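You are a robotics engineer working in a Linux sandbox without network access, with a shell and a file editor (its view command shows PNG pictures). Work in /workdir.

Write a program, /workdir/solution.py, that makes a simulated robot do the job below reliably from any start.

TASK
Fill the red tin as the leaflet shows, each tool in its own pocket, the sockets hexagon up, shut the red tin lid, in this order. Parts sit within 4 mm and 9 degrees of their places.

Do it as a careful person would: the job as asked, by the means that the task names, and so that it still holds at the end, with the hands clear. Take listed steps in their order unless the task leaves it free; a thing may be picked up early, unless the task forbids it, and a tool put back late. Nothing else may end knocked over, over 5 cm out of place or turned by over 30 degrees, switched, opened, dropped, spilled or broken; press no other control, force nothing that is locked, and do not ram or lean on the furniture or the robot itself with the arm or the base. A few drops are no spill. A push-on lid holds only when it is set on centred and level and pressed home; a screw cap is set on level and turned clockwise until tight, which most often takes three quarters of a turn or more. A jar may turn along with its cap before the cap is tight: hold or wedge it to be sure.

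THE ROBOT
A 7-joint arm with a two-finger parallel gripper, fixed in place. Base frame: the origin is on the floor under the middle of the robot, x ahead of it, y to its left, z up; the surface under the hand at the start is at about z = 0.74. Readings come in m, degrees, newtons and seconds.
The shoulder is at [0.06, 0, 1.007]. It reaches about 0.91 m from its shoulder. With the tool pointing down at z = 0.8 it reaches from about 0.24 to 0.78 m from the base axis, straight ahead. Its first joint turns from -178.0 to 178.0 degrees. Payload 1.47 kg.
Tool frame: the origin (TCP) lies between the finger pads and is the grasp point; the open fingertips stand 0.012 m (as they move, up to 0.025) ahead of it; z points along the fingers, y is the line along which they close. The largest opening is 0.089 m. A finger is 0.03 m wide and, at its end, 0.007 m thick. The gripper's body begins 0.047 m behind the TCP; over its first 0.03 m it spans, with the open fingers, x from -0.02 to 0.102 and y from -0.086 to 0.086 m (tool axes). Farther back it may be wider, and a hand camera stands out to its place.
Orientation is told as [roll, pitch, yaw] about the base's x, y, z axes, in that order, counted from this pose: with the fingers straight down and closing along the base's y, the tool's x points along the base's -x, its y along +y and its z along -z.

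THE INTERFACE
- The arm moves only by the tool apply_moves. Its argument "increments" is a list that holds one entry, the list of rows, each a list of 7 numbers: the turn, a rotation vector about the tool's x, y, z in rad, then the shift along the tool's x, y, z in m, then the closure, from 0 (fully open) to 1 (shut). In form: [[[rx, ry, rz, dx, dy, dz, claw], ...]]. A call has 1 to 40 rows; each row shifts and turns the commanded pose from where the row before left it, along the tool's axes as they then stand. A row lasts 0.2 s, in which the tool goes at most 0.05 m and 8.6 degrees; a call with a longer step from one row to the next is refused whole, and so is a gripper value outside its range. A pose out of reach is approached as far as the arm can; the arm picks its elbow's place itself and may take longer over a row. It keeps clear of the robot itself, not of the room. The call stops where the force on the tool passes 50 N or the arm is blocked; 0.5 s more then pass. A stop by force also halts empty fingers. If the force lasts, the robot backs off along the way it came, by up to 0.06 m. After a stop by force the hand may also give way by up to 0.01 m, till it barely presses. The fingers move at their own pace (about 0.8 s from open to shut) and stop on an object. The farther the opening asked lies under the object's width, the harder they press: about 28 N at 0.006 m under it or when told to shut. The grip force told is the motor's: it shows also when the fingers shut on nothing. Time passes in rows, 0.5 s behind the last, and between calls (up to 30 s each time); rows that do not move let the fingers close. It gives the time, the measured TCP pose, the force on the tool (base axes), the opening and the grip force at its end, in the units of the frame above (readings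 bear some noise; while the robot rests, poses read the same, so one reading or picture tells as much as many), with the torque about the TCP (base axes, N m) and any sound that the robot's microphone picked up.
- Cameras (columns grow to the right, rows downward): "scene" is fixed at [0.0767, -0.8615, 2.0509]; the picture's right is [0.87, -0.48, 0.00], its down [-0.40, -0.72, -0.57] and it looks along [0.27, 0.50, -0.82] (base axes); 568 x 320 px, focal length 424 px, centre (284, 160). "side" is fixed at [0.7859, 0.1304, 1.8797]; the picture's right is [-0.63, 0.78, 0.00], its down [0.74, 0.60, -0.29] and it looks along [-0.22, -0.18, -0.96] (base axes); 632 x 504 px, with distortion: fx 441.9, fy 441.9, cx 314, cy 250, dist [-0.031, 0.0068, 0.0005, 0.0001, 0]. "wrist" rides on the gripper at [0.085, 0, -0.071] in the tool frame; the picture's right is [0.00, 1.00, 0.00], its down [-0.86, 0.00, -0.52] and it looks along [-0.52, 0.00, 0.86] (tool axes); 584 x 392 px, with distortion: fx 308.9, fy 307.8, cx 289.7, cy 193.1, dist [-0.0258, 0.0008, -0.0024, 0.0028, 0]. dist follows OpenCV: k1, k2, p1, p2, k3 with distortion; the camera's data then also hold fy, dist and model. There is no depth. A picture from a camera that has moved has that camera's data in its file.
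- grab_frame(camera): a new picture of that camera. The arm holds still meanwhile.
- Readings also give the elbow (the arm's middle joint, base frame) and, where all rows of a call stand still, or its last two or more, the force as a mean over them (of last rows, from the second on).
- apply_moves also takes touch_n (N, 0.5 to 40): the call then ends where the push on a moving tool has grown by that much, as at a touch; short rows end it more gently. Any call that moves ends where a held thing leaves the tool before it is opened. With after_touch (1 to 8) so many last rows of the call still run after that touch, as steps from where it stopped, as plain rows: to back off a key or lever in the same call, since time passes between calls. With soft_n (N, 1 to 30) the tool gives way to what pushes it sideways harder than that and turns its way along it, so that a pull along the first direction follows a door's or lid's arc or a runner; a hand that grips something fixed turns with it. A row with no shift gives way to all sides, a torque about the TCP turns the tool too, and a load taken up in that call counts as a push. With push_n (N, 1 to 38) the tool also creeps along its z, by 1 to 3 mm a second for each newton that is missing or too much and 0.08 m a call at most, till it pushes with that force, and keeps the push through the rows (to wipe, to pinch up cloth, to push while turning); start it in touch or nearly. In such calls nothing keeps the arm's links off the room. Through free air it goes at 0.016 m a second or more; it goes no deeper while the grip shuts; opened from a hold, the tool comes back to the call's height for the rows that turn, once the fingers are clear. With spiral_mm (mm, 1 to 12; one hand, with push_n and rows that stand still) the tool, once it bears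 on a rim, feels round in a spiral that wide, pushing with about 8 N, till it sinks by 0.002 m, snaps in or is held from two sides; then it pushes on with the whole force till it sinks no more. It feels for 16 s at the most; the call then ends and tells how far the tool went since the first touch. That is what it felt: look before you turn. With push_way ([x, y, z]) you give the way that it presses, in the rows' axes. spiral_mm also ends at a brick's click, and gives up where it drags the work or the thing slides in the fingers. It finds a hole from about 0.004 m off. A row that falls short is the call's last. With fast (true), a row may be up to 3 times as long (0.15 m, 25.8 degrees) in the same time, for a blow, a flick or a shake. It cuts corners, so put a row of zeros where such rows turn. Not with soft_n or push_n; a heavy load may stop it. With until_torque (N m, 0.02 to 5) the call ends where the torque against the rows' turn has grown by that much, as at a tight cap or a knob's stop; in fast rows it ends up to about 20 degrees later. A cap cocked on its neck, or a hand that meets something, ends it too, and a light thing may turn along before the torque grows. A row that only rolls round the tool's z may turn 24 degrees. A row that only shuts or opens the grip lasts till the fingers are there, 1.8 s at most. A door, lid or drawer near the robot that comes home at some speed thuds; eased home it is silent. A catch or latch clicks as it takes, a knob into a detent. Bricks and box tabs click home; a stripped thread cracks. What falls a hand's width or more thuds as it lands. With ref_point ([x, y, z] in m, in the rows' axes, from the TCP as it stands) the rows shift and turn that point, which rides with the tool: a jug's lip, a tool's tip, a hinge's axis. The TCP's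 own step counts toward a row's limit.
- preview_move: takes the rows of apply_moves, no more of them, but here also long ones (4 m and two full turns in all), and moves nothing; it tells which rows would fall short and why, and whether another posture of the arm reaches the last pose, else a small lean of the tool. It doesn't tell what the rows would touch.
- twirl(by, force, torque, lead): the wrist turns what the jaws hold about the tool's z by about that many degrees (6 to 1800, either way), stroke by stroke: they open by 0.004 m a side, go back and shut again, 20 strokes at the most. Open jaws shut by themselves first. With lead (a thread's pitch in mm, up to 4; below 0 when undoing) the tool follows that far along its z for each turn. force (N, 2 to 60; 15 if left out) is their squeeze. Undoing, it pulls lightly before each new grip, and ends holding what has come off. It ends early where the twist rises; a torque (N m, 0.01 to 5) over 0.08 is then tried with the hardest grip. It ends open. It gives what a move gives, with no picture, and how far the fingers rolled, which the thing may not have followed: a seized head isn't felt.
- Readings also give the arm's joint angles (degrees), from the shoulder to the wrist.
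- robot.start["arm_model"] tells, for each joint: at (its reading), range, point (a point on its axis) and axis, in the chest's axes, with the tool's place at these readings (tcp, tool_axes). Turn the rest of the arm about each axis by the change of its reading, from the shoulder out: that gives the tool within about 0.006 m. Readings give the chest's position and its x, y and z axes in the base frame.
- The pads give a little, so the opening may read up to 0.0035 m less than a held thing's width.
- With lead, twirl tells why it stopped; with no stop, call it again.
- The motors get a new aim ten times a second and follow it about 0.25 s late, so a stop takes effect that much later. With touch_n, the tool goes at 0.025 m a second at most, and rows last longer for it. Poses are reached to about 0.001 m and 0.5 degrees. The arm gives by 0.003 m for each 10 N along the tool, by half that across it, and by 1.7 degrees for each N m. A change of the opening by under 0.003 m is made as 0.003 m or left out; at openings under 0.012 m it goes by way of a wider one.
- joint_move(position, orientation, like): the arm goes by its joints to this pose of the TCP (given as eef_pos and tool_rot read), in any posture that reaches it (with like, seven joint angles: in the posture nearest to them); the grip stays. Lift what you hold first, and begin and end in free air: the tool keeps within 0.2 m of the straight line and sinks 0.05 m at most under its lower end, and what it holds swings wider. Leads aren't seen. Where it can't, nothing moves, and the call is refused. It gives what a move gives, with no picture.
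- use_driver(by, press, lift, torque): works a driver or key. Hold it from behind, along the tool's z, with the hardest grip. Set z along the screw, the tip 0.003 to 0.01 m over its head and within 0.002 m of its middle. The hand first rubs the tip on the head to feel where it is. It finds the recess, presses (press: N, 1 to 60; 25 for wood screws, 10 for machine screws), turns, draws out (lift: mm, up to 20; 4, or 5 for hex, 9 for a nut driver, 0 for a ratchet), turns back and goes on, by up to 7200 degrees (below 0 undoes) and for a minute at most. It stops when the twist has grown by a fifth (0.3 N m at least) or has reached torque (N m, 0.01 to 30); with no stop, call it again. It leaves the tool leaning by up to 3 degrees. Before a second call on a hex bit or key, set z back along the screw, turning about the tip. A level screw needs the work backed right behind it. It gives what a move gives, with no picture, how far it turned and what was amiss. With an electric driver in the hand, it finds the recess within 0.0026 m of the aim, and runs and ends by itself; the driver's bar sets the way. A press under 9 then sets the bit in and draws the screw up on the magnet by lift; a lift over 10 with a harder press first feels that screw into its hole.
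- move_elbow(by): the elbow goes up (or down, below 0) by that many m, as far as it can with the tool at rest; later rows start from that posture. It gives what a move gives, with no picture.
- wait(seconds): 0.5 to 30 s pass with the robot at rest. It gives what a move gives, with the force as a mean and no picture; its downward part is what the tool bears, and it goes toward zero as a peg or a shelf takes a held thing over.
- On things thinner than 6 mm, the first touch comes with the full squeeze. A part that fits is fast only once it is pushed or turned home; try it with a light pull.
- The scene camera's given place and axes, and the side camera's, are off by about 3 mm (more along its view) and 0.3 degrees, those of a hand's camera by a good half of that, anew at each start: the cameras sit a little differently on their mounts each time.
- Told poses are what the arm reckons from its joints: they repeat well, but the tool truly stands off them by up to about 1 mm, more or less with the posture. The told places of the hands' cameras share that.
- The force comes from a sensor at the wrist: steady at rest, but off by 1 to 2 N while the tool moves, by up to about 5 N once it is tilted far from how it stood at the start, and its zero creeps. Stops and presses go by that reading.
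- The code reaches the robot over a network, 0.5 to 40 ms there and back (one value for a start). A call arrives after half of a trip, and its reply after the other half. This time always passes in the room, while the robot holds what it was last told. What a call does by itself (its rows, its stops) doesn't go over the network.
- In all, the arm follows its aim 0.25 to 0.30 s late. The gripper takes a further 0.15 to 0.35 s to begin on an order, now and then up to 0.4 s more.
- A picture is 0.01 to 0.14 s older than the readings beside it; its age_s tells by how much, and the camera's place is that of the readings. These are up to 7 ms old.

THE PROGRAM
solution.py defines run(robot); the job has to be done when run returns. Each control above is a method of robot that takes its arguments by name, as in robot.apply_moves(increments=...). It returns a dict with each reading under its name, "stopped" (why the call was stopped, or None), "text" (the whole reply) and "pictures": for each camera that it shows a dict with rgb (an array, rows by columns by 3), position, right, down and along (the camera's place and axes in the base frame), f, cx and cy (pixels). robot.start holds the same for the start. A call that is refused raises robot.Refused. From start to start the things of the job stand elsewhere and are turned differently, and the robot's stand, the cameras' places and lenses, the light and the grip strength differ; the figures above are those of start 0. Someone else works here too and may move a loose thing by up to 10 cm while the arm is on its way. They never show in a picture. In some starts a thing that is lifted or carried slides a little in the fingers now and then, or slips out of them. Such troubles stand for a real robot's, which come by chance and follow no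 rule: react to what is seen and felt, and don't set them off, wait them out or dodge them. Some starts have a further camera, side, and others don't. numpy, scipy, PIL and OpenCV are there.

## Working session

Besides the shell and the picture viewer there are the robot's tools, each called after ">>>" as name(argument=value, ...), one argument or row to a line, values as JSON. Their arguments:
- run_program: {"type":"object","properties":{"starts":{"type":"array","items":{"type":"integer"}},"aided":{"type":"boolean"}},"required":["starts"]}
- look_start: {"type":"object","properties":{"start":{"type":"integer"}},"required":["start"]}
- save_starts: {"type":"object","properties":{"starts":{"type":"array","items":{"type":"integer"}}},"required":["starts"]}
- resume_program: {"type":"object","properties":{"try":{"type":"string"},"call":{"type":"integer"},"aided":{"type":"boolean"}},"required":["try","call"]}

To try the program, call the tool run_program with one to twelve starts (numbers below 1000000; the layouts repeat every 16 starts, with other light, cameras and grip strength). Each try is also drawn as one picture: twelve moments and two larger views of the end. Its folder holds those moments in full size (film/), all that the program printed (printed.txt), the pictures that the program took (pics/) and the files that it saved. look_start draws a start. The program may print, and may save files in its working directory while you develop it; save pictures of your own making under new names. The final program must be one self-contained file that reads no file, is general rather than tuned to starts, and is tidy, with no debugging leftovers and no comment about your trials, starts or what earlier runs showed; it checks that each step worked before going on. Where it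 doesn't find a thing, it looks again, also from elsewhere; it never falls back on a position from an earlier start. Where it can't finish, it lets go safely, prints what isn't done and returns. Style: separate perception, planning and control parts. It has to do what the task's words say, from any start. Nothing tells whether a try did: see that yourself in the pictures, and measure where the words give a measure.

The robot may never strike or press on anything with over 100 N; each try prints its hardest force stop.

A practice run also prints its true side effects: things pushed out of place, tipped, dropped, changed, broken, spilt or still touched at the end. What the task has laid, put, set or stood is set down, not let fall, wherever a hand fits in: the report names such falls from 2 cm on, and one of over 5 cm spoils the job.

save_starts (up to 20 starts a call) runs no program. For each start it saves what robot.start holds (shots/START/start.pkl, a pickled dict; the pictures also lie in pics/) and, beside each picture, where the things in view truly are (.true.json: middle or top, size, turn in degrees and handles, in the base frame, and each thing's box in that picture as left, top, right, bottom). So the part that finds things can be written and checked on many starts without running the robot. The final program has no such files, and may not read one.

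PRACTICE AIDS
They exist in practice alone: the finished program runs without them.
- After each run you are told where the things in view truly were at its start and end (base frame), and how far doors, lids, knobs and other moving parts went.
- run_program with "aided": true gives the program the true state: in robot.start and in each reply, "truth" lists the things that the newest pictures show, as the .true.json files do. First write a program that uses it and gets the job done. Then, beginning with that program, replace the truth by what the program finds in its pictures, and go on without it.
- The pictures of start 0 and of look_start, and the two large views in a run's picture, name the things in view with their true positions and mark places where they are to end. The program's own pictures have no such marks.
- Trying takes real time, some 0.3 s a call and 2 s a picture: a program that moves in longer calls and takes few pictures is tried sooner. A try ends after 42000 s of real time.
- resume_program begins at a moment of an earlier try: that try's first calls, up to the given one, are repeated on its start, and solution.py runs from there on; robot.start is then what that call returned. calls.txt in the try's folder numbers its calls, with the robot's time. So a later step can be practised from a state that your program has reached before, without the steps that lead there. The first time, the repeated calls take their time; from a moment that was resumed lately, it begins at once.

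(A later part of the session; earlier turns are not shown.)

```bash
cd /workdir && cat src/a_geometry.py src/b_kit.py src/c_views.py
```

```text
"""Fill the red tin as its leaflet shows, then shut the lid.

The file has five parts: geometry, the kit's dimensions, perception (pictures to poses),
planning (poses to grips and routes) and control (the arm and the job itself).
Lengths are in metres, angles in degrees, forces in newtons.
"""
from contextlib import suppress
from copy import copy
from dataclasses import dataclass, field, replace
from functools import cache, cached_property
from itertools import islice, product

import cv2
import numpy as np
from scipy import ndimage
from scipy.optimize import least_squares, linear_sum_assignment
from scipy.spatial.transform import Rotation

# ======================================================================================
# Geometry
# ======================================================================================

MM = 0.001
UP = np.array([0.0, 0.0, 1.0])
FINGERS_DOWN = np.diag([-1.0, 1.0, -1.0])


def unit(v):
    return v / np.maximum(np.linalg.norm(v, axis=-1, keepdims=True), 1e-12)


def dot(a, b):
    return np.sum(a * b, axis=-1)


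def angle_between(a, b):
    return np.degrees(np.arccos(np.clip(dot(unit(a), unit(b)), -1, 1)))


def wrapped(degrees):
    return (degrees + 180) % 360 - 180


def turn(axis, degrees):
    return Rotation.from_rotvec(np.asarray(axis, float) * np.radians(degrees)).as_matrix()


def attitude(yaw, pitch=0.0, roll=0.0):
    """The tool's axes for the robot's angles; a positive pitch raises the camera's side."""
    return Rotation.from_euler("xyz", [roll, pitch, yaw], degrees=True).as_matrix() @ FINGERS_DOWN


def angles_of(axes):
    """Yaw, pitch and roll of the tool's axes."""
    return Rotation.from_matrix(axes @ FINGERS_DOWN).as_euler("xyz", degrees=True)[::-1]


def circle(count):
    """Level unit vectors, evenly spread."""
    angles = np.arange(count) * 2 * np.pi / count
    return np.column_stack([np.cos(angles), np.sin(angles), 0 * angles])


def level_normal(axis):
    """A level direction at right angles to each axis."""
    return unit(np.cross(UP, axis) + [0, 1e-9, 0])


@dataclass(frozen=True, eq=False)
class Pose:
    """A frame: its origin and, as columns, its axes."""
    p: np.ndarray
    R: np.ndarray

    @staticmethod
    def along(centre, axis):
        """The frame whose x runs along the axis and whose y is level."""
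        x = unit(np.asarray(axis, float))
        y = level_normal(x)
        return Pose(np.asarray(centre, float), np.column_stack([x, y, np.cross(x, y)]))

    def __matmul__(self, other):
        return Pose(self.point(other.p), self.R @ other.R)

    def inverse(self):
        return Pose(-self.p @ self.R, self.R.T)

    def point(self, local):
        return self.p + np.asarray(local, float) @ self.R.T

    def local(self, world):
        return (np.asarray(world, float) - self.p) @ self.R

    def moved(self, shift):
        return Pose(self.p + shift, self.R)

    @property
    def x(self):
        return self.R[:, 0]

    @property
    def y(self):
        return self.R[:, 1]

    @property
    def z(self):
        return self.R[:, 2]


@dataclass(frozen=True, eq=False)
class Solid:
    """A box, or a cylinder along its frame's x."""
    frame: Pose
    half: np.ndarray
    round: bool = False

    @staticmethod
    def between(frame, low, high, round=False):
        low, high = np.array(low, float), np.array(high, float)
        return Solid(Pose(frame.point((low + high) / 2), frame.R), (high - low) / 2, round)

    def grown(self, by):
        return replace(self, half=self.half + by)

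    def corners(self):
        across = circle(12)[:, :2] if self.round else list(product((-1, 1), repeat=2))
        return self.frame.point(self.half * [(end, y, z) for end in (-1, 1) for y, z in across])

    def distance(self, points):
        """Signed distance of points from the surface."""
        q = np.abs(self.frame.local(points))
        if self.round:
            gap = np.stack([q[..., 0] - self.half[0], np.hypot(q[..., 1], q[..., 2]) - self.half[1]], -1)
        else:
            gap = q - self.half
        return np.linalg.norm(np.maximum(gap, 0), axis=-1) + np.minimum(gap.max(-1), 0)

    def met_by(self, origin, rays):
        """Which rays from the origin pass through the solid's box."""
        start, heading = self.frame.local(origin), rays @ self.frame.R + 1e-9
        middle, spread = -start / heading, self.half / np.abs(heading)
        return np.maximum((middle - spread).max(-1), 0) < (middle + spread).min(-1)


# ======================================================================================
# The kit. Places are given in the tin's frame: the origin lies in the middle of the
# foam's top, u runs toward the hinge, v along it, and w upward.
# ======================================================================================

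NOMINAL_TABLE_Z = 0.74
TABLE_W, BOARD_W, RIM_W = -29.3 * MM, -17.3 * MM, 2.7 * MM
TIN_HALF = np.array([80, 146]) * MM
BOARD_MIDDLE, BOARD_HALF = np.array([62, 0]) * MM, np.array([160, 360]) * MM
TROUGH, TROUGH_W = np.array([-68.0, 31.0, 26.0, 79.5]) * MM, -10 * MM     # room for the fingers: its u and v limits
LEAFLET_FOOT_U, LEAFLET_LEAN, WALL_U, WALL_V = 228 * MM, 28.0, 430 * MM, 605 * MM
LEAFLET_FROM_V = 170 * MM
RACK_HEIGHT, REST_HEIGHT = 12 * MM, 15 * MM       # of the wooden fittings on the board
RACK_LENGTH = 60 * MM                             # a fitting longer than this is the rack for the bits
HINGE = np.array([81 * MM, 0, RIM_W])
LID_OPEN, LID_LENGTH, LID_DEPTH = 130.0, 161 * MM, 22 * MM
TAB_WIDTH = 34 * MM

# Size, outer diameter, diameter along the middle of the rim, v of the pocket and v of its printed number, in mm.
SOCKET_TABLE = ((22, 29.7, 27.7, 119.7, 119.76), (19, 26.1, 24.05, 81.9, 81.54), (17, 23.7, 21.55, 47.2, 47.34),
                (15, 21.4, 19.2, 14.9, 14.52), (14, 20.1, 18.0, -15.6, -16.03), (13, 18.8, 16.65, -44.8, -45.26),
                (12, 17.8, 15.55, -72.85, -73.22), (11, 17.0, 14.5, -100.05, -100.11), (10, 16.2, 13.5, -126.4, -126.85))
SOCKET_U, NUMBER_U = 57.9, 37.4
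RING_TABLE = {"red": (16, -78), "yellow": (16, -102), "green": (16, -126),
              "blue": (-16, -78), "orange": (-16, -102), "white": (-16, -126)}
RING_RADIUS, RING_HOLE = 8 * MM, 4.05 * MM
NUMBER_MARKS = np.array([(NUMBER_U, row[-1], 0) for row in SOCKET_TABLE]) * MM
RING_MARKS = np.array([(u, v, 0) for u, v in RING_TABLE.values()]) * MM
MARKS = np.vstack([NUMBER_MARKS, RING_MARKS])


@dataclass(frozen=True, eq=False)
class Kind:
    """One tool of the set. Its own x axis points to the hexagon, tip, head or collar."""
    name: str
    family: str
    body: np.ndarray        # cylinders along the axis: from, to, radius
    seat: Pose              # where it belongs, in the tin's frame
    sink: float             # how deep it lies in the foam there
    grip_width: float       # the opening read when it is held
    grip_at: float = 0.0    # where along the axis a long tool is held
    head: tuple = ()        # a ratchet's head: place along the axis, radius, half height
    ring: float = 0.0       # a socket's diameter along the middle of its rim
    colour: str = ""

    @property
    def upright(self):
        return self.family in ("socket", "bit")

    @property
    def half_length(self):
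        return -self.body[0, 0]

    @property
    def radius(self):
        return self.body[:, 2].max()


def make_kind(name, family, body, centre, axis, sink, grip_width, grip_at=0, head=(), **more):
    return Kind(name, family, np.array(body, float) * MM, Pose.along(np.array(centre) * MM, axis),
                sink * MM, grip_width * MM, grip_at * MM, tuple(x * MM for x in head), **more)


SOCKETS = [make_kind(f"{size} mm socket", "socket", [(-15, 15, d / 2)], (SOCKET_U, v, 3), UP, 12, d + 0.1, ring=ring * MM)
           for size, d, ring, v, _ in SOCKET_TABLE]
BITS = [make_kind(f"{colour} bit", "bit", [(-15, 4.5, 3.5), (4.5, 15, 2.3)], (u, v, 5), UP, 10, 6.8, colour=colour)
        for colour, (u, v) in RING_TABLE.items()]
RATCHETS = [make_kind("large ratchet", "ratchet", [(-92.5, -17, 7.5), (-17, 61, 5.7)], (13.9, 42.5, -1),
                      (0, -1, 0), 8.5, 14.9, -20.5, (76.5, 16, 7.5)),
            make_kind("small ratchet", "ratchet", [(-70, -13, 6), (-13, 46, 4.6)], (-20.05, 63.6, -1),
                      (0, 1, 0), 7, 11.9, -20, (58, 12, 6))]
EXTENSIONS = [make_kind("long extension", "extension", [(-75, -64, 4.9), (-64, 51, 5.6), (51, 75, 8.65)],
                        (-51.9, 59.8, -0.3), (0, 1, 0), 9, 10.8, -3),
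              make_kind("short extension", "extension", [(-37.5, -26.5, 4.9), (-26.5, 13.5, 5.6), (13.5, 37.5, 8.65)],
                        (-51.9, -79.5, -0.3), (0, 1, 0), 9, 10.8, -6)]
LEAFLET_ORDER = SOCKETS + BITS + RATCHETS + EXTENSIONS


@dataclass(frozen=True, eq=False)
class Part:
    """A tool and where it is."""
    kind: Kind
    pose: Pose

    @property
    def standing(self):
        return abs(self.pose.x[2]) > 0.8

    @property
    def fallen(self):
        """Whether a socket or bit lies on its side or stands on its head."""
        return self.kind.upright and self.pose.x[2] <= 0.8

    def reversed(self):
        return Part(self.kind, Pose.along(self.pose.p, -self.pose.x))


def part_solids(part):
    """Cylinders that make up a part."""
    solids = [Solid.between(part.pose, (a, -r, -r), (b, r, r), round=True) for a, b, r in part.kind.body]
    if part.kind.head:
        place, radius, half = part.kind.head
        drive = part.pose @ Pose(np.array([place, 0, 0]), turn((0, 1, 0), -90))
        solids.append(Solid.between(drive, (-half, -radius, -radius), (21 * MM, radius, radius), round=True))
    return solids


def floor_level(uv, foam=0.0):
    """The w of the foam, the board or the table at these places of the tin's frame."""
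    uv = np.asarray(uv)[..., :2]
    in_tin = np.all(np.abs(uv) < TIN_HALF, axis=-1)
    on_board = np.all(np.abs(uv - BOARD_MIDDLE) < BOARD_HALF, axis=-1)
    return np.where(in_tin, foam, np.where(on_board, BOARD_W, TABLE_W))


def lid_frame(tin, angle):
    """The lid at an angle: x runs from its free edge to the hinge, z out of its top."""
    return tin @ Pose(HINGE, turn((0, 1, 0), angle))


def board_solid(tin):
    return Solid.between(tin, (*(BOARD_MIDDLE - BOARD_HALF), TABLE_W), (*(BOARD_MIDDLE + BOARD_HALF), BOARD_W))


def tin_solid(tin):
    return Solid.between(tin, (*-TIN_HALF, BOARD_W), (*TIN_HALF, RIM_W))


def lid_solid(tin, angle):
    return Solid.between(lid_frame(tin, angle), (-LID_LENGTH, -TIN_HALF[1], 0), (0, TIN_HALF[1], LID_DEPTH))


def leaflet_solid(tin, v_from=-WALL_V):
    foot = tin @ Pose(np.array([LEAFLET_FOOT_U, 0, TABLE_W]), turn((0, 1, 0), LEAFLET_LEAN))
    return Solid.between(foot, (0, v_from, 0), (0.1, WALL_V, 0.31))


# The hand, in the tool's frame.
FULL_OPENING = 88.8 * MM
PAD_HALF = 15 * MM
CAMERA_MOUNT = np.array([0.0857, 0.0, -0.0713])
CAMERA_LOOKS = unit(np.array([-0.52, 0.0, 0.86]))


def fingertip_reach(opening):
    """How far the fingertips stand ahead of the TCP; they swing on links."""
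    return np.sqrt(0.055 ** 2 - (0.035465 - (FULL_OPENING - opening) / 2) ** 2) - 0.0299


# ======================================================================================
# Perception: cameras and the tin
# ======================================================================================

class View:
    """A picture, freed of distortion, with its camera. `mount` corrects the told place: shift, then rotation vector."""

    def __init__(self, picture, opening=None, mount=np.zeros(6)):
        self.picture, self.opening = picture, opening
        left, _, right = np.linalg.svd(np.column_stack([picture["right"], picture["down"], picture["along"]]))
        self.told = Pose(np.array(picture["position"], float), left @ right)
        self.camera = self.corrected(mount)
        self.focal = np.array([picture["f"], picture.get("fy", picture["f"])])
        self.centre = np.array([picture["cx"], picture["cy"]])
        raw = np.asarray(picture["rgb"], np.float32)
        lens = np.array([[self.focal[0], 0, self.centre[0]], [0, self.focal[1], self.centre[1]], [0, 0, 1]])
        bend = np.array(picture.get("dist", np.zeros(5)), float)
        maps = cv2.initUndistortRectifyMap(lens, bend, None, lens, raw.shape[1::-1], cv2.CV_32FC1)
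        self.rgb = cv2.remap(raw, *maps, cv2.INTER_CUBIC, borderMode=cv2.BORDER_REPLICATE).clip(0, 255)

    def corrected(self, mount):
        return self.told @ Pose(mount[:3], Rotation.from_rotvec(mount[3:]).as_matrix())

    def project(self, points, camera=None):
        seen = (camera or self.camera).local(points)
        return seen[..., :2] / np.maximum(seen[..., 2:], 0.005) * self.focal + self.centre

    @staticmethod
    def sample(image, pixels):
        """The image's values at the pixels; zero outside it."""
        flat = np.asarray(pixels, np.float32).reshape(-1, 2)
        grid = np.pad(flat, ((0, -len(flat) % 1024), (0, 0))).reshape(-1, 1024, 2)
        values = cv2.remap(image, grid, None, cv2.INTER_LINEAR).reshape(grid.shape[0] * 1024, -1)
        return values[:len(flat)].reshape(pixels.shape[:-1] + image.shape[2:])

    def at(self, image, points):
        return self.sample(image, self.project(points))

    def cover(self, mask, corners, value=0):
        """Paint the outline of a convex solid into a mask."""
        cv2.fillConvexPoly(mask, cv2.convexHull(np.round(self.project(corners)).astype(np.int32)), value)

    @cached_property
    def free(self):
        """1 where the picture is not hidden by the fingers."""
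        mask = np.ones(self.rgb.shape[:2], np.float32)
        if self.opening is not None:
            down = np.cross(CAMERA_LOOKS, (0, 1, 0))
            tool = self.told @ Pose(CAMERA_MOUNT, np.column_stack([(0, 1, 0), down, CAMERA_LOOKS])).inverse()
            tip, gap = fingertip_reach(self.opening), self.opening / 2
            for side, (front, back, inner, outer, half) in product((-1, 1), FINGER_BLOCKS):
                corners = product((-half, half), (side * (gap + inner), side * (gap + outer)), (tip - front, tip - back))
                self.cover(mask, tool.point(list(corners)))
        return cv2.erode(mask, np.ones((5, 5)), borderValue=0)

    @cached_property
    def rays(self):
        """The line of sight of every pixel."""
        flat = (np.moveaxis(np.indices(self.rgb.shape[:2])[::-1], 0, -1) - self.centre) / self.focal
        return np.dstack([flat, np.ones(flat.shape[:2])]) @ self.camera.R.T

    def shows(self, solid):
        return solid.met_by(self.camera.p, self.rays)

    @cached_property
    def tone(self):
        """Per pixel: lightness, warmth (red against blue) and greenness, on a log scale."""
        red, green, blue = np.moveaxis(np.log(cv2.GaussianBlur(self.rgb, (0, 0), 0.7) + 12), -1, 0)
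        return np.dstack([(red + green + blue) / 3, red - blue, green - (red + blue) / 2])

    @cached_property
    def grey(self):
        return self.rgb.mean(axis=2)

    @cached_property
    def brightness(self):
        return self.rgb.max(axis=2)


# A finger as blocks: from and to behind its tip, from and to outside its pad, half width.
FINGER_BLOCKS = np.array([(0, 37, 0, 7.5, 15), (11, 40, 3, 14, 15), (38, 56, 3, 20, 15), (54, 75, 3, 32, 16)]) * MM


def plane_grid(frame, u_range, v_range, step, w=0.0):
    """Points of a level grid in a frame; rows follow u, columns follow v."""
    u, v = np.meshgrid(np.arange(*u_range, step), np.arange(*v_range, step), indexing="ij")
    return frame.point(np.stack([u, v, np.zeros_like(u) + w], -1))


def foam_pattern(uv):
    """How bright the foam is at these places: dark but for its rings and numbers."""
    from_ring = np.linalg.norm(uv[..., None, :2] - RING_MARKS[:, :2], axis=-1).min(-1)
    on_number = np.all(np.abs(uv[..., None, :2] - NUMBER_MARKS[:, :2]) < (4 * MM, 6 * MM), axis=-1).any(-1)
    return (((from_ring > RING_HOLE) & (from_ring < RING_RADIUS)) + 0.4 * on_number).astype(np.float32)


def find_tin(view):
    """The tin's rough frame from the pattern of its foam, or None."""
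    step, radius = 2 * MM, 0.15
    height = NOMINAL_TABLE_Z - TABLE_W
    ground = plane_grid(Pose(np.zeros(3), np.eye(3)), (0.1, 1.05), (-0.9, 0.9), step, height)
    picture = cv2.GaussianBlur(view.at(view.brightness, ground), (0, 0), 1.0)
    picture = np.log(picture + 20)
    flat = plane_grid(Pose(np.zeros(3), np.eye(3)), (-radius, radius), (-radius, radius), step)
    best = (0.0, None)
    for yaw in range(-60, 61, 3):
        local = flat @ turn(UP, yaw)
        inside = (np.abs(local[..., 1]) < TIN_HALF[1] - 8 * MM) & (np.abs(local[..., 0] - 10 * MM) < 40 * MM)
        pattern = cv2.GaussianBlur(foam_pattern(local), (0, 0), 1.0)
        match = cv2.matchTemplate(picture, pattern, cv2.TM_CCOEFF_NORMED, mask=inside.astype(np.float32))
        match = np.where(np.abs(match) <= 1, match, 0)
        row, column = np.unravel_index(match.argmax(), match.shape)
        if match[row, column] > best[0]:
            best = (match[row, column], Pose(ground[row, column] + (radius, radius, 0), turn(UP, yaw)))
    return best[1] if best[0] > 0.55 else None


def sight_marks(view, tin, wanted, slack=0):
    """The marks on the foam that a view shows whole: their numbers and their pixels.

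    Each mark's window is drawn `slack` times onto the bright spot near it before it is measured.
    """
    offsets = plane_grid(Pose(np.zeros(3), np.eye(3)), (-0.011, 0.0111), (-0.011, 0.0111), 0.25 * MM)
    found, pixels = [], []
    for index in wanted:
        if index < len(NUMBER_MARKS):
            size = np.max(np.abs(offsets[..., :2]) / (6.2 * MM, 9 * MM), axis=-1)
        else:
            size = np.linalg.norm(offsets, axis=-1) / (10.5 * MM)
        window, border, place = size < 1, (size < 1) & (size > 0.92), MARKS[index]
        for _ in range(slack + 1):
            where = view.project(tin.point(place + offsets))
            patch = view.sample(view.brightness, where)
            dark, bright = np.percentile(patch[window], (25, 97))
            weight = np.clip((patch - dark) / max(bright - dark, 1) - 0.15, 0, 0.7) * window
            place = place + np.tensordot(weight, offsets, 2) / max(weight.sum(), 1e-6)
        whole = view.sample(view.free, where)[window].min() > 0.5 and weight[border].mean() < 0.03
        if whole and bright > 1.35 * dark + 10:
            found.append(index)
            pixels.append(view.project(tin.point(place)))
    return found, np.reshape(pixels, (-1, 2))


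def nudged(tin, change):
    return Pose(tin.p + change[:3], turn(UP, np.degrees(change[3])) @ tin.R)


def calibrate(views, tin, height=None):
    """The camera's mount and the tin's frame that explain the marks in all views, and the misfit in pixels.

    `height` is the foam's, once it has been felt.
    """
    mount, misfit = np.zeros(6), np.inf
    doubt = np.array([3 * MM] * 3 + [np.radians(0.3)] * 3)
    for slack in (3, 2, 1):
        views = [View(view.picture, view.opening, mount) for view in views]
        sightings = [sight_marks(view, tin, range(len(MARKS)), slack) for view in views]
        if sum(len(found) for found, _ in sightings) < 20:
            return mount, tin, np.inf

        def errors(x):
            moved = nudged(tin, x[6:])
            gaps = [view.project(moved.point(MARKS[found]), view.corrected(x[:6])) - pixels
                    for view, (found, pixels) in zip(views, sightings)]
            lifted = 0 if height is None else (moved.p[2] - height) / (0.5 * MM)
            return np.r_[np.concatenate(gaps).ravel(), 0.5 * x[:6] / doubt, [lifted] * 20]

        fit = least_squares(errors, np.r_[mount, np.zeros(4)], x_scale=MM, loss="soft_l1", f_scale=0.5)
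        mount, tin, misfit = fit.x[:6], nudged(tin, fit.x[6:]), np.median(np.abs(fit.fun))
    return mount, tin, misfit


def relocate_tin(view, tin, wanted):
    """The tin's frame as this one view sees it, which takes out the arm's own error there."""
    found, pixels = sight_marks(view, tin, wanted, slack=2)
    if len(found) < 2:
        return tin
    doubt = np.array([2 * MM, 2 * MM, 0.7 * MM, np.radians(0.3)])

    def errors(x):
        return np.r_[(view.project(nudged(tin, x).point(MARKS[found])) - pixels).ravel(), 0.3 * x / doubt]

    return nudged(tin, least_squares(errors, np.zeros(4), x_scale=MM, loss="cauchy", f_scale=0.5).x)
```

```bash
cd /workdir && cat src/d_evidence.py src/e_parts.py
```

```text
# ======================================================================================
# Perception: what in a picture is a tool
# ======================================================================================

BRIGHT, ANY, WOODEN, KNOWN = range(4)
WORK_AREA = np.array([(-0.31, 0.23), (-0.55, 0.55)])      # u and v limits of the search for loose things


@dataclass(frozen=True, eq=False)
class Bench:
    """What stays put: the tin, the tone of the wood, the tones of the foam and its rings, and the fittings."""
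    tin: Pose
    wood: np.ndarray = None
    tints: dict = None
    fittings: tuple = ()

    @property
    def racks(self):
        return [fitting for fitting in self.fittings if fitting.half.max() > RACK_LENGTH / 2]

    def floor(self, points, foam=0.0, rack=RACK_HEIGHT):
        """The height of whatever carries a thing at these points."""
        level = self.tin.p[2] + floor_level(self.tin.local(points), foam)
        for solid in self.racks:
            level = level + rack * np.all(np.abs(solid.frame.local(points))[..., :2] < solid.half[:2] - 2 * MM, axis=-1)
        return level


def ground_points(view, tin, w):
    """Where each pixel's ray meets a level of the tin's frame, as u and v."""
    reach = (tin.p[2] + w - view.camera.p[2]) / np.minimum(view.rays[..., 2], -1e-3)
    return tin.local(view.camera.p + view.rays * reach[..., None])[..., :2]


def surfaces(view, tin):
    """Masks of the pixels that would show the table, the board and the foam if nothing lay on them."""
    clear = view.free > 0.5
    for solid in (lid_solid(tin, LID_OPEN), leaflet_solid(tin, LEAFLET_FROM_V)):
        clear &= ~view.shows(solid.grown(4 * MM))
    beside_tin = clear & ~view.shows(tin_solid(tin).grown(2 * MM))
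    table = np.all(np.abs(ground_points(view, tin, TABLE_W) - WORK_AREA.mean(1)) < np.ptp(WORK_AREA, axis=1) / 2 + 0.015, -1)
    board = np.all(np.abs(ground_points(view, tin, BOARD_W) - BOARD_MIDDLE) < BOARD_HALF - 2.5 * MM, axis=-1)
    foam = np.all([np.abs(ground_points(view, tin, w)) < TIN_HALF - 5 * MM for w in (0, RIM_W)], axis=(0, -1))
    return table & beside_tin & ~view.shows(board_solid(tin).grown(2 * MM)), board & beside_tin, foam & clear


def wood_tone(views, tin):
    """The usual tone of the wood in this light."""
    return np.median(np.concatenate([view.tone[surfaces(view, tin)[0]] for view in views]), axis=0)


def foam_tints(views, tin):
    """The tones of the coloured rings, and of the holes in them, in this light."""
    def tint(points):
        seen = [view.at(view.tone, points)[view.at(view.free, points) > 0.5] for view in views]
        return np.median(np.concatenate(seen), axis=0)

    tints = {colour: tint(tin.point(mark + 6 * MM * circle(16))) for colour, mark in zip(RING_TABLE, RING_MARKS)}
    return {**tints, "hole": tint(tin.point(RING_MARKS))}


def backdrop(tone, bare, size):
    """The tone of the bare ground, carried on smoothly under whatever covers it."""
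    small = cv2.resize(tone, None, fx=0.25, fy=0.25, interpolation=cv2.INTER_AREA)
    bare = cv2.resize(bare.astype(np.float32), None, fx=0.25, fy=0.25, interpolation=cv2.INTER_AREA) > 0.9
    guess = np.median(small[bare] if bare.any() else small.reshape(-1, 3), axis=0)
    for spread, tolerance in ((4 * size, 3), (2 * size, 3), (size, 2), (size / 2, 2)):
        unlike = np.linalg.norm((small - guess) / (0.25, 0.08, 0.06), axis=-1) / tolerance
        weight = (bare / (1 + unlike ** 4)).astype(np.float32)
        total = cv2.GaussianBlur(small * weight[..., None], (0, 0), spread / 4)
        guess = (total + 0.03 * guess) / (cv2.GaussianBlur(weight, (0, 0), spread / 4)[..., None] + 0.03)
    return cv2.resize(guess.astype(np.float32), tone.shape[1::-1])


def soft(x):
    """0 well below one, 1 well above it."""
    x = np.maximum(x, 0) ** 4
    return x / (1 + x)


def disc(radius):
    return cv2.getStructuringElement(cv2.MORPH_ELLIPSE, (2 * int(radius) + 1,) * 2)


class Evidence:
    """Per pixel of a view: does it stand out brightly, stand out at all, show a wooden fitting, and does it count?"""

    def __init__(self, view, bench):
        self.view, tin = view, bench.tin
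        tone, per_metre = view.tone, view.focal[0] / (view.camera.p[2] - tin.p[2] - BOARD_W)
        slope = np.hypot(*np.gradient(cv2.GaussianBlur(tone[..., 0], (0, 0), 0.8)))
        warmer, greener = np.moveaxis(tone - bench.wood, -1, 0)[1:]
        like_wood = 1 - soft(np.hypot(warmer / np.where(warmer < 0, 0.18, 0.34), greener / 0.13))
        self.maps = np.zeros(tone.shape[:2] + (4,), np.float32)
        table, board, foam = surfaces(view, tin)
        for mask, scales in ((table, (0.3, 0.2, 0.13)), (board, (0.2, 0.11, 0.1)), (foam, (0.45, 0.25, 0.15))):
            if mask.sum() < 400:
                continue
            busy = (slope > 2.5 * np.median(slope[mask]) + 0.015) & ndimage.binary_erosion(mask, iterations=2)
            busy = cv2.morphologyEx(busy.astype(np.uint8), cv2.MORPH_CLOSE, disc(0.006 * per_metre))
            wooden = like_wood * (mask is board)
            off = tone - backdrop(tone, mask & (busy == 0) & (wooden < 0.5), 0.01 * per_metre)
            dark = soft(-off[..., 0] / 0.55)
            off[..., 0] = np.maximum(off[..., 0], 0)
            bright = soft(np.linalg.norm(off / scales, axis=-1)) * cv2.dilate(busy, disc(2))
            bright = cv2.morphologyEx(bright * (1 - wooden) * mask, cv2.MORPH_CLOSE, disc(0.0015 * per_metre))
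            filled = cv2.morphologyEx(np.maximum(bright, dark * (1 - wooden) * mask), cv2.MORPH_CLOSE, disc(0.004 * per_metre))
            layers = [bright, filled * (1 - wooden), wooden, np.ones_like(dark)]
            self.maps[mask] = np.dstack(layers)[mask]
        for rack in bench.racks:
            self.mark_rack(rack, per_metre)
        self.maps = cv2.GaussianBlur(self.maps, (0, 0), 1.3)
        self.maps *= np.clip((-unit(view.rays)[..., 2:] - 0.55) / 0.25, 0, 1).astype(np.float32)      # flat sights tell little
        self.erase([tin.point(mark + 10 * MM * circle(8)) for mark in MARKS])

    def mark_rack(self, rack, per_metre):
        """On the rack's plain top any change of tone stands out, but for its black, empty holes."""
        wooden = cv2.morphologyEx((self.maps[..., WOODEN] > 0.5).astype(np.uint8), cv2.MORPH_CLOSE, disc(0.008 * per_metre))
        top = self.view.shows(Solid(rack.frame.moved(UP * rack.half[2]), np.r_[rack.half[:2] - 2 * MM, 0.1 * MM]))
        top &= cv2.erode(wooden, disc(0.0015 * per_metre + 1)) > 0
        if top.sum() > 200:
            off = self.view.tone - backdrop(self.view.tone, top, 0.02 * per_metre)
            unlike = soft(np.linalg.norm(off / (0.22, 0.14, 0.09), axis=-1))
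            hole = soft(-off[..., 0] / 0.85) * (1 - soft(np.hypot(off[..., 1] / 0.75, off[..., 2] / 0.2)))
            self.maps[top, :WOODEN] = (unlike * (1 - hole))[top, None]

    def erase(self, bodies):
        """Let the pixels that show these convex bodies count for nothing."""
        kept = np.ones(self.maps.shape[:2], np.float32)
        for corners in bodies:
            if self.view.camera.local(corners)[:, 2].min() > 0.02:
                self.view.cover(kept, corners)
        self.maps = self.maps * kept[..., None]

    def without(self, parts):
        """The evidence that these parts leave unexplained."""
        rest = copy(self)
        rest.erase([solid.grown(1.5 * MM).corners() for part in parts for solid in part_solids(part)])
        return rest

    def sees(self, point):
        x, y = self.view.project(point)
        height, width = self.maps.shape[:2]
        return -40 < x < width + 40 and -40 < y < height + 40


def mean_evidence(evidences, points):
    """The layers at points in space, averaged over the views that show them; the last layer counts those views."""
    total = sum(evidence.view.at(evidence.maps, points) for evidence in evidences)
    total[..., :KNOWN] /= np.maximum(total[..., KNOWN:], 1)
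    return total


def find_fittings(evidences, tin):
    """Boxes around the wooden rack, rests and stops on the board."""
    step, low = 1 * MM, BOARD_MIDDLE - BOARD_HALF
    grid = plane_grid(tin, *np.column_stack([low, BOARD_MIDDLE + BOARD_HALF]), step, BOARD_W + 10 * MM)
    wooden = (mean_evidence(evidences, grid)[..., WOODEN] > 0.6).astype(np.uint8)
    wooden = cv2.morphologyEx(cv2.morphologyEx(wooden, cv2.MORPH_OPEN, disc(1)), cv2.MORPH_CLOSE, disc(3))
    fittings = []
    for outline in cv2.findContours(wooden, cv2.RETR_EXTERNAL, cv2.CHAIN_APPROX_NONE)[0]:
        middle, size, angle = cv2.minAreaRect(np.ascontiguousarray(outline[..., ::-1]))
        if cv2.contourArea(outline) > 20:
            height = RACK_HEIGHT if max(size) * step > RACK_LENGTH else REST_HEIGHT
            frame = tin @ Pose(np.r_[low + np.array(middle) * step, BOARD_W + height / 2], turn(UP, angle))
            fittings.append(Solid(frame, np.r_[(np.array(size) + 1) * step, height] / 2))
    return tuple(fittings)


# ======================================================================================
# Perception: finding and measuring the tools
# ======================================================================================

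EVEN_ODDS = 0.42        # evidence above this speaks for a tool, below it against
STAND_INS = [SOCKETS[0], SOCKETS[1], SOCKETS[3], SOCKETS[6], BITS[0]]


@cache
def skin(kind, standing):
    """Patches of a tool's surface in its own frame: place, normal, area, evidence layer, and whether it mirrors."""
    patches = []

    def add_disc(centre, frame, radius, layer, mirror):
        for share, count in ((0.28, 5), (0.66, 10), (0.89, 14)):
            for way in circle(count) @ frame.T:
                patches.append([*(centre + share * radius * way), *frame[:, 2], np.pi * radius ** 2 / 29, layer, mirror])

    for index, (start, end, radius) in enumerate(kind.body):
        painted = kind.family == "bit" and index == 0
        start += kind.sink if painted and standing else 0
        count = int(np.ceil((end - start) / (4 * MM if kind.half_length > 0.05 else 2.5 * MM)))
        for along, (y, z, _) in product(start + (np.arange(count) + 0.5) / count * (end - start), circle(20)):
            area = (end - start) / count * 2 * np.pi * radius / 20
            patches.append([along, radius * y, radius * z, 0, y, z, area, BRIGHT, not painted])
    if kind.head:
        place, radius, half = kind.head
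        add_disc(np.array([place, 0, half]), np.eye(3), radius - 1.5 * MM, ANY, False)
    elif standing:
        add_disc(np.array([kind.half_length, 0, 0]), turn((0, 1, 0), 90), kind.body[-1, 2], ANY, False)
    patches = np.array(patches, float)
    return patches[:, :3], patches[:, 3:6], patches[:, 6] / MM ** 2, patches[:, 7].astype(int), patches[:, 8] > 0


def telling_patches(part, eye):
    """The patches that stand out when seen from a point: their places, apparent areas in mm2, and layers.

    Chrome stands out only where it mirrors what is above; elsewhere it takes on the look of the ground.
    """
    places, normals, areas, layers, mirror = skin(part.kind, part.standing)
    sight = unit(part.pose.local(eye) - places)
    facing = dot(sight, normals)
    upward = (2 * facing[:, None] * normals - sight) @ part.pose.R[2]
    areas = areas * np.maximum(facing, 0) * np.where(mirror, np.clip(0.5 + 1.5 * upward, 0, 1), 1)
    telling = areas >= 0.03 * areas.max()
    return places[telling], areas[telling], layers[telling]


def support(evidences, part, changes):
    """For small changes of a part's pose (shift, yaw, pitch): the area that stands out, and the area in sight."""
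    turns = Rotation.from_rotvec(np.outer(changes[:, 3], UP) + np.outer(changes[:, 4], part.pose.y)).as_matrix()
    middle, (outstanding, in_sight) = changed(part, changes.mean(axis=0)), np.zeros((2, len(changes)))
    for evidence in evidences:
        places, areas, layers = telling_patches(middle, evidence.view.camera.p)
        points = part.pose.p + changes[:, None, :3] + (places @ part.pose.R.T) @ turns.transpose(0, 2, 1)
        found = evidence.view.at(evidence.maps, points)
        outstanding += np.where(layers == ANY, found[..., ANY], found[..., BRIGHT]) @ areas
        in_sight += found[..., KNOWN] @ areas
    return outstanding, in_sight


def unrest(part, changes, bench):
    """For small changes of a lying part's pose: a penalty for reaching into the ground, and a slight one for height."""
    along = np.concatenate([np.linspace(start, end, 5) for start, end, _ in part.kind.body])
    axes = part.pose.x + np.cross(np.outer(changes[:, 3], UP) + np.outer(changes[:, 4], part.pose.y), part.pose.x)
    places = part.pose.p + changes[:, None, :3] + along[:, None] * axes[:, None]
    sunk = (bench.floor(places, foam=TROUGH_W) + np.repeat(part.kind.body[:, 2], 5) - places[..., 2]).max(axis=1) / MM
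    return 0.03 * np.maximum(sunk - 0.3, 0) ** 2 + 0.002 * changes[:, 2] / MM


def changed(part, change):
    rotation = Rotation.from_rotvec(change[3] * UP + change[4] * part.pose.y).as_matrix()
    return Part(part.kind, Pose.along(part.pose.p + change[:3], rotation @ part.pose.x))


@dataclass(frozen=True, eq=False)
class Match:
    """How well the pictures bear out a part."""
    part: Part
    score: float        # mm2 that speak for it less those against, over all views
    quality: float      # the share of it that stands out
    views: float        # how many whole views of it that amounts to

    @staticmethod
    def of(evidences, part):
        (outstanding,), (in_sight,) = support(evidences, part, np.zeros((1, 5)))
        whole = telling_patches(part, part.pose.p + UP)[1].sum()
        return Match(part, outstanding - EVEN_ODDS * in_sight, outstanding / max(in_sight, 1), in_sight / whole)


def climb(rate, spread, rounds=10):
    """The change that a function of many changes rates highest, by a narrowing random search around none."""
    chance, best = np.random.default_rng(0), np.zeros(len(spread))
    for _ in range(rounds):
        steps = chance.normal(size=(8 * np.count_nonzero(spread), len(spread))) * spread
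        steps = np.vstack([steps, -steps])
        good = steps[np.argsort(-rate(best + steps))[:len(steps) // 5]]
        best, spread = best + good.mean(axis=0), 0.4 * spread + 0.6 * np.sqrt(np.mean(good ** 2, axis=0))
    return best


def fit_part(evidences, bench, part, spread, rounds=10):
    """The pose near the given one that the evidence bears out best; standing parts keep their height."""
    evidences = [evidence for evidence in evidences if evidence.sees(part.pose.p)]
    lever = max(part.kind.half_length, 0.02)

    def rate(changes):
        outstanding, in_sight = support(evidences, part, changes)
        return outstanding - EVEN_ODDS * in_sight - (0 if part.standing else in_sight.mean() * unrest(part, changes, bench))

    freedom = np.array([1, 1, 0, 0, 0] if part.standing else [1, 1, 0.7, 1.3 / lever, 0.7 / lever])
    return Match.of(evidences, changed(part, climb(rate, spread * freedom, rounds)))


def footprint(part, step):
    """What stands out of a part seen from above, as a grid of areas around its middle."""
    places, areas, _ = telling_patches(part, part.pose.p + UP)
    reach = int(part.kind.half_length / step) + 3
    cells = np.round((places @ part.pose.R.T)[:, :2] / step).astype(int) + reach
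    grid = np.zeros((2 * reach + 1,) * 2, np.float32)
    np.add.at(grid, tuple(cells.T), areas)
    return cv2.GaussianBlur(grid, (0, 0), 0.7)


def proposals(evidences, bench, window, kinds):
    """Rough poses of these kinds, standing or lying, wherever a window of the ground looks like them."""
    tin, step, margin = bench.tin, 2 * MM, max(kind.half_length for kind in kinds)
    ground = plane_grid(tin, *(window + (-margin, margin)), step)
    places = tin.local(ground)[..., :2]
    ground = ground + floor_level(places)[..., None] * UP
    inside = np.all((places >= window[:, 0]) & (places <= window[:, 1]), axis=-1)

    @cache
    def odds(height):
        layers = mean_evidence(evidences, ground + height * UP)
        return ((layers[..., ANY] + layers[..., BRIGHT]) / 2 - 0.3) * np.minimum(layers[..., KNOWN], 1)

    for kind, standing in product(kinds, (True, False)):
        if standing and not kind.upright:
            continue
        axes = [UP] if standing else circle(16 if kind.upright else 60)
        height = (30 * MM if kind.family == "socket" else 22 * MM) if standing else (7 * MM if kind.family == "bit" else 17 * MM)
        scores = np.array([cv2.filter2D(odds(height), -1, footprint(Part(kind, Pose.along(np.zeros(3), axis)), step),
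                                        borderType=cv2.BORDER_CONSTANT) for axis in axes])
        best = np.where(inside, scores.max(axis=0), 0)
        peaks = np.argwhere((best == ndimage.maximum_filter(best, 11)) & (best > 0.5))
        for row, column in sorted(peaks, key=lambda at: -best[tuple(at)])[:20 if kind.upright else 6]:
            axis, foot = tin.R @ axes[scores[:, row, column].argmax()], ground[row, column]
            if standing:
                yield stood(kind, foot, bench)
            else:
                centre = foot + UP * (kind.radius if kind.upright else 10 * MM)
                yield from (Part(kind, Pose.along(centre, way * axis)) for way in ((1,) if kind.family == "socket" else (1, -1)))


def stood(kind, where, bench):
    """A part standing on whatever is under that place; a bit in the rack stands in its hole."""
    level = bench.floor(where, rack=RACK_HEIGHT - kind.sink * (kind.family == "bit"))
    return Part(kind, Pose.along(np.r_[where[:2], level + kind.half_length], UP))


def intersect(a, b):
    """Whether two parts would pass through each other."""
    axis = a.pose.point(np.outer(np.linspace(-1, 1, 15) * (a.kind.half_length - 3 * MM), (1, 0, 0)))
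    return min(solid.distance(axis).min() for solid in part_solids(b)) < a.kind.body[:, 2].min() - 3 * MM


def find_parts(evidences, bench, window, missing, others):
    """The loose tools in a window of the ground. Sockets and bits come as stand-ins of their family."""
    families = {kind.family for kind in missing}
    kinds = [kind for kind in STAND_INS if kind.family in families]
    kinds += [kind for kind in missing if not kind.upright and all(other.kind is not kind for other in others)]
    evidences, found = [evidence.without(others) for evidence in evidences], []
    for group in ([k for k in kinds if k.half_length > 0.05], [k for k in kinds if k.half_length <= 0.05]):
        rough = proposals(evidences, bench, window, group) if group else ()
        for match in sorted((fit_part(evidences, bench, part, 3.5 * MM) for part in rough), key=lambda match: -match.score):
            part = match.part
            if any(intersect(part, other) or (other.kind is part.kind and not part.kind.upright)
                   for other in [earlier.part for earlier in found] + list(others)):
                continue
            match = Match.of(evidences, part)
            if match.quality > 0.52 and match.views > 0.6 and match.score > 8:
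                found.append(match)
                evidences = [evidence.without([part]) for evidence in evidences]
    return found
```

```bash
cd /workdir && cat src/f_details.py
```

```text
# ======================================================================================
# Perception: which tool it is, and which way up
# ======================================================================================

SHANK_SHADE = np.array([-0.55, 0.15, 0.05])      # the tone of a bit's side less that of its ring


@dataclass(frozen=True)
class Rim:
    """The upper edge of a standing socket."""
    centre: np.ndarray
    axis: np.ndarray
    radius: float
    contrast: float = 0.0

    @staticmethod
    def of(socket):
        axis = socket.pose.x * np.sign(socket.pose.x[2])
        return Rim(socket.pose.p + socket.kind.half_length * axis, axis, socket.kind.radius)

    def socket(self):
        kind = min(SOCKETS, key=lambda kind: abs(kind.radius - 0.2 * MM - self.radius))
        return Part(kind, Pose.along(self.centre - kind.half_length * self.axis, self.axis))


def fit_rim(views, rim, shift, rise=0.0, tilt=0.0, grow=0.0):
    """The circle near the given one that is brightest just inside and darkest just outside."""
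    frame = Pose.along(rim.centre, rim.axis)
    ring = circle(48)[:, :2] @ frame.R[:, 1:].T

    def tilted(changes):
        return Rotation.from_rotvec(changes[:, 3:5] @ frame.R[:, 1:].T).as_matrix()

    def rate(changes):
        spokes, total, seen = ring @ tilted(changes).transpose(0, 2, 1), 0, 1e-3
        for view in views:
            band = max(0.9 * np.linalg.norm(view.camera.p - rim.centre) / view.focal[0], 0.4 * MM)
            inner, outer = (view.at(view.grey, rim.centre + changes[:, None, :3] + spokes * (rim.radius + changes[:, None, 5:] + side))
                            for side in (-band, band))
            clear = view.at(view.free, rim.centre + rim.radius * ring) > 0.5
            step = (inner - outer) / (inner + outer + 60)
            total, seen = total + (step / np.sqrt(np.abs(step) + 0.05)) @ clear, seen + clear.sum()
        return total / seen

    best = climb(rate, np.array([shift, shift, rise, np.radians(tilt), np.radians(tilt), grow]), rounds=14)[None]
    return Rim(rim.centre + best[0, :3], tilted(best)[0] @ rim.axis, rim.radius + best[0, 5], rate(best)[0])


def find_rim(views, socket):
    """The rim of a socket that stands about there, upright unless it clearly leans or is raised."""
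    rough = Rim.of(socket)
    upright = max((fit_rim(views, replace(rough, radius=rough.radius + more), 1.2 * MM, grow=0.8 * MM)
                   for more in (-1.5 * MM, 0, 1.5 * MM)), key=lambda rim: rim.contrast)
    leaning = max((fit_rim(views, replace(upright, centre=upright.centre + UP * rise), 1.2 * MM, 2 * MM, 10, 0.6 * MM)
                   for rise in (-4 * MM, 0, 4 * MM)), key=lambda rim: rim.contrast)
    if leaning.contrast < 1.25 * upright.contrast:
        return upright
    return leaning if angle_between(leaning.axis, UP) > 6 else replace(leaning, axis=UP)


def ring_size(view, rim):
    """The diameter of the bright ring on a socket's top, and the weight that this reading deserves.

    The ring is hard to measure where it mirrors the dark hand.
    """
    step = 0.1 * MM
    spokes = circle(48)[:, :2] @ Pose.along(rim.centre, rim.axis).R[:, 1:].T
    spokes = spokes[view.at(view.free, rim.centre + rim.radius * spokes) > 0.5]
    if len(spokes) < 16:
        return 2 * rim.radius - 2 * MM, (3 * MM) ** -2
    radii = rim.radius - 0.9 * MM + np.arange(-40, 41) * step
    grey = view.at(view.grey, rim.centre + spokes[:, None] * radii[:, None])
    blur = 1.2 * np.linalg.norm(view.camera.p - rim.centre) / view.focal[0] / step
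    ridge = -ndimage.gaussian_filter1d(grey, blur, axis=1, order=2) * blur ** 2
    peak = 27 + ridge.mean(axis=0)[27:54].argmax()
    clarity = np.percentile(ridge[:, peak] / (grey[:, peak] + 30), 25)
    return 2 * radii[peak], (0.15 * MM + 0.9 * MM * max(1 - clarity / 0.075, 0) ** 1.5) ** -2


def near_side(view, part, radius, along, around):
    """Points on the side of a part that faces the camera; rows go round it, columns along it."""
    facing = unit(part.pose.local(view.camera.p) * (0, 1, 1))
    spokes = np.outer(np.cos(np.radians(around)), facing) + np.outer(np.sin(np.radians(around)), np.cross(facing, (1, 0, 0)))
    return part.pose.point(radius * spokes[:, None] + np.outer(along, (1, 0, 0)))


def hexagon_ahead(views, socket):
    """Above zero if the socket's axis points to its hexagon: its number is printed on that half."""
    along, votes = np.arange(-13, 13.1, 0.25) * MM, []
    half = (along > 1.4 * MM) & (along < 7.6 * MM)
    for view in views:
        points = near_side(view, socket, socket.kind.radius - 0.3 * MM, along, np.linspace(-55, 55, 31))
        if view.at(view.free, points).min() > 0.5 and 15 < angle_between(socket.pose.x, view.camera.p - socket.pose.p) < 165:
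            detail = np.abs(ndimage.gaussian_filter1d(np.log(view.at(view.grey, points) + 25), 2.5, axis=1, order=1))
            votes.append(np.log((detail[:, half].mean() + 1e-3) / (detail[:, half[::-1]].mean() + 1e-3)))
    return np.mean(votes) if votes else 0.0


def shank_tint(views, bit):
    """The tone of a bit's painted shank."""
    tones = [view.at(view.tone, near_side(view, bit, 3.2 * MM, np.linspace(-2.5, 2.5, 5) * MM, np.linspace(-30, 30, 5)))
             for view in views]
    return np.median(np.reshape(tones, (-1, 3)), axis=0)


def tint_gap(a, b):
    return np.linalg.norm((a - b) / (0.8, 0.25, 0.1))


@dataclass(eq=False)
class Sighting:
    """A loose tool as last seen. A socket's size and a bit's colour are known only from a close look."""
    part: Part
    studied: bool = False
    out_of_reach: bool = False
    rings: list = field(default_factory=list)       # readings of a socket's ring, with their weights
    tint: np.ndarray = None

    def misfit(self, kind, bench):
        """How unlike a kind of its family it is."""
        if kind.family == "bit":
            return tint_gap(self.tint, bench.tints[kind.colour] + SHANK_SHADE) ** 2
        if kind.family == "socket":
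            sizes, weights = np.transpose(self.rings + [(self.part.kind.ring, (2.5 * MM) ** -2)])
            return np.sum(np.log1p((sizes - kind.ring) ** 2 * weights / 4))
        return float(self.part.kind is not kind)


def identify(sightings, kinds, bench):
    """The sighting for each kind, so that the whole family fits best."""
    misfits = np.reshape([sighting.misfit(kind, bench) for kind in kinds for sighting in sightings], (len(kinds), -1))
    return {kinds[row]: sightings[column] for row, column in zip(*linear_sum_assignment(misfits))}


def study(views, bench, place, missing, others):
    """The tool that close views show at about this place, or None."""
    evidences = [Evidence(view, bench) for view in views]
    found = find_parts(evidences, bench, bench.tin.local(place)[:2, None] + (-0.016, 0.016), missing, others)
    if not found:
        return None
    part = min(found, key=lambda match: np.linalg.norm((match.part.pose.p - place)[:2])).part
    part = fit_part([evidence.without(others) for evidence in evidences], bench, part, 1.5 * MM).part
    if part.kind.family == "bit":
        return Sighting(part, studied=True, tint=shank_tint(views, part))
    if part.kind.family != "socket":
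        return Sighting(part, studied=True)
    if not part.standing:
        return Sighting(part if hexagon_ahead(views, part) > 0 else part.reversed(), studied=True)
    rim = find_rim(views, part)
    if hexagon_ahead(views, rim.socket()) < -0.2:
        return Sighting(rim.socket().reversed(), studied=True)
    return Sighting(rim.socket(), studied=True, rings=[ring_size(view, rim) for view in views])


def confirm(view, bench, sighting, others):
    """Whether a last look before the grip still shows a tool in its place; a socket is measured once more."""
    part = sighting.part
    if part.kind.family == "socket" and not part.fallen:
        rim = fit_rim([view], Rim.of(part), 0.7 * MM, grow=0.3 * MM)
        shift = rim.centre - Rim.of(part).centre
        if rim.contrast > 0.15 and np.linalg.norm(shift) < 2.5 * MM:
            sighting.part = Part(part.kind, part.pose.moved(shift))
            sighting.rings.append(ring_size(view, rim))
            return True
    match = Match.of([Evidence(view, bench).without(others)], part)
    return match.quality > 0.4 or match.views < 0.1


def in_its_seat(views, bench, kind, others):
    """Whether close views show this kind of tool where it belongs."""
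    seated = Part(kind, bench.tin @ kind.seat)
    if kind.family == "bit":
        tint = shank_tint(views, seated)
        return tint_gap(tint, bench.tints[kind.colour] + SHANK_SHADE) < tint_gap(tint, bench.tints["hole"])
    if kind.family == "socket":
        rim = fit_rim(views, Rim.of(seated), 0.7 * MM, 1 * MM, grow=0.3 * MM)
        return rim.contrast > 0.15 and np.linalg.norm(rim.centre - Rim.of(seated).centre) < 3.5 * MM
    match = fit_part([Evidence(view, bench).without(others) for view in views], bench, seated, 2 * MM)
    return (match.quality > 0.5 and np.linalg.norm(match.part.pose.p - seated.pose.p) < 3.5 * MM
            and angle_between(match.part.pose.x, seated.pose.x) < 6)
```

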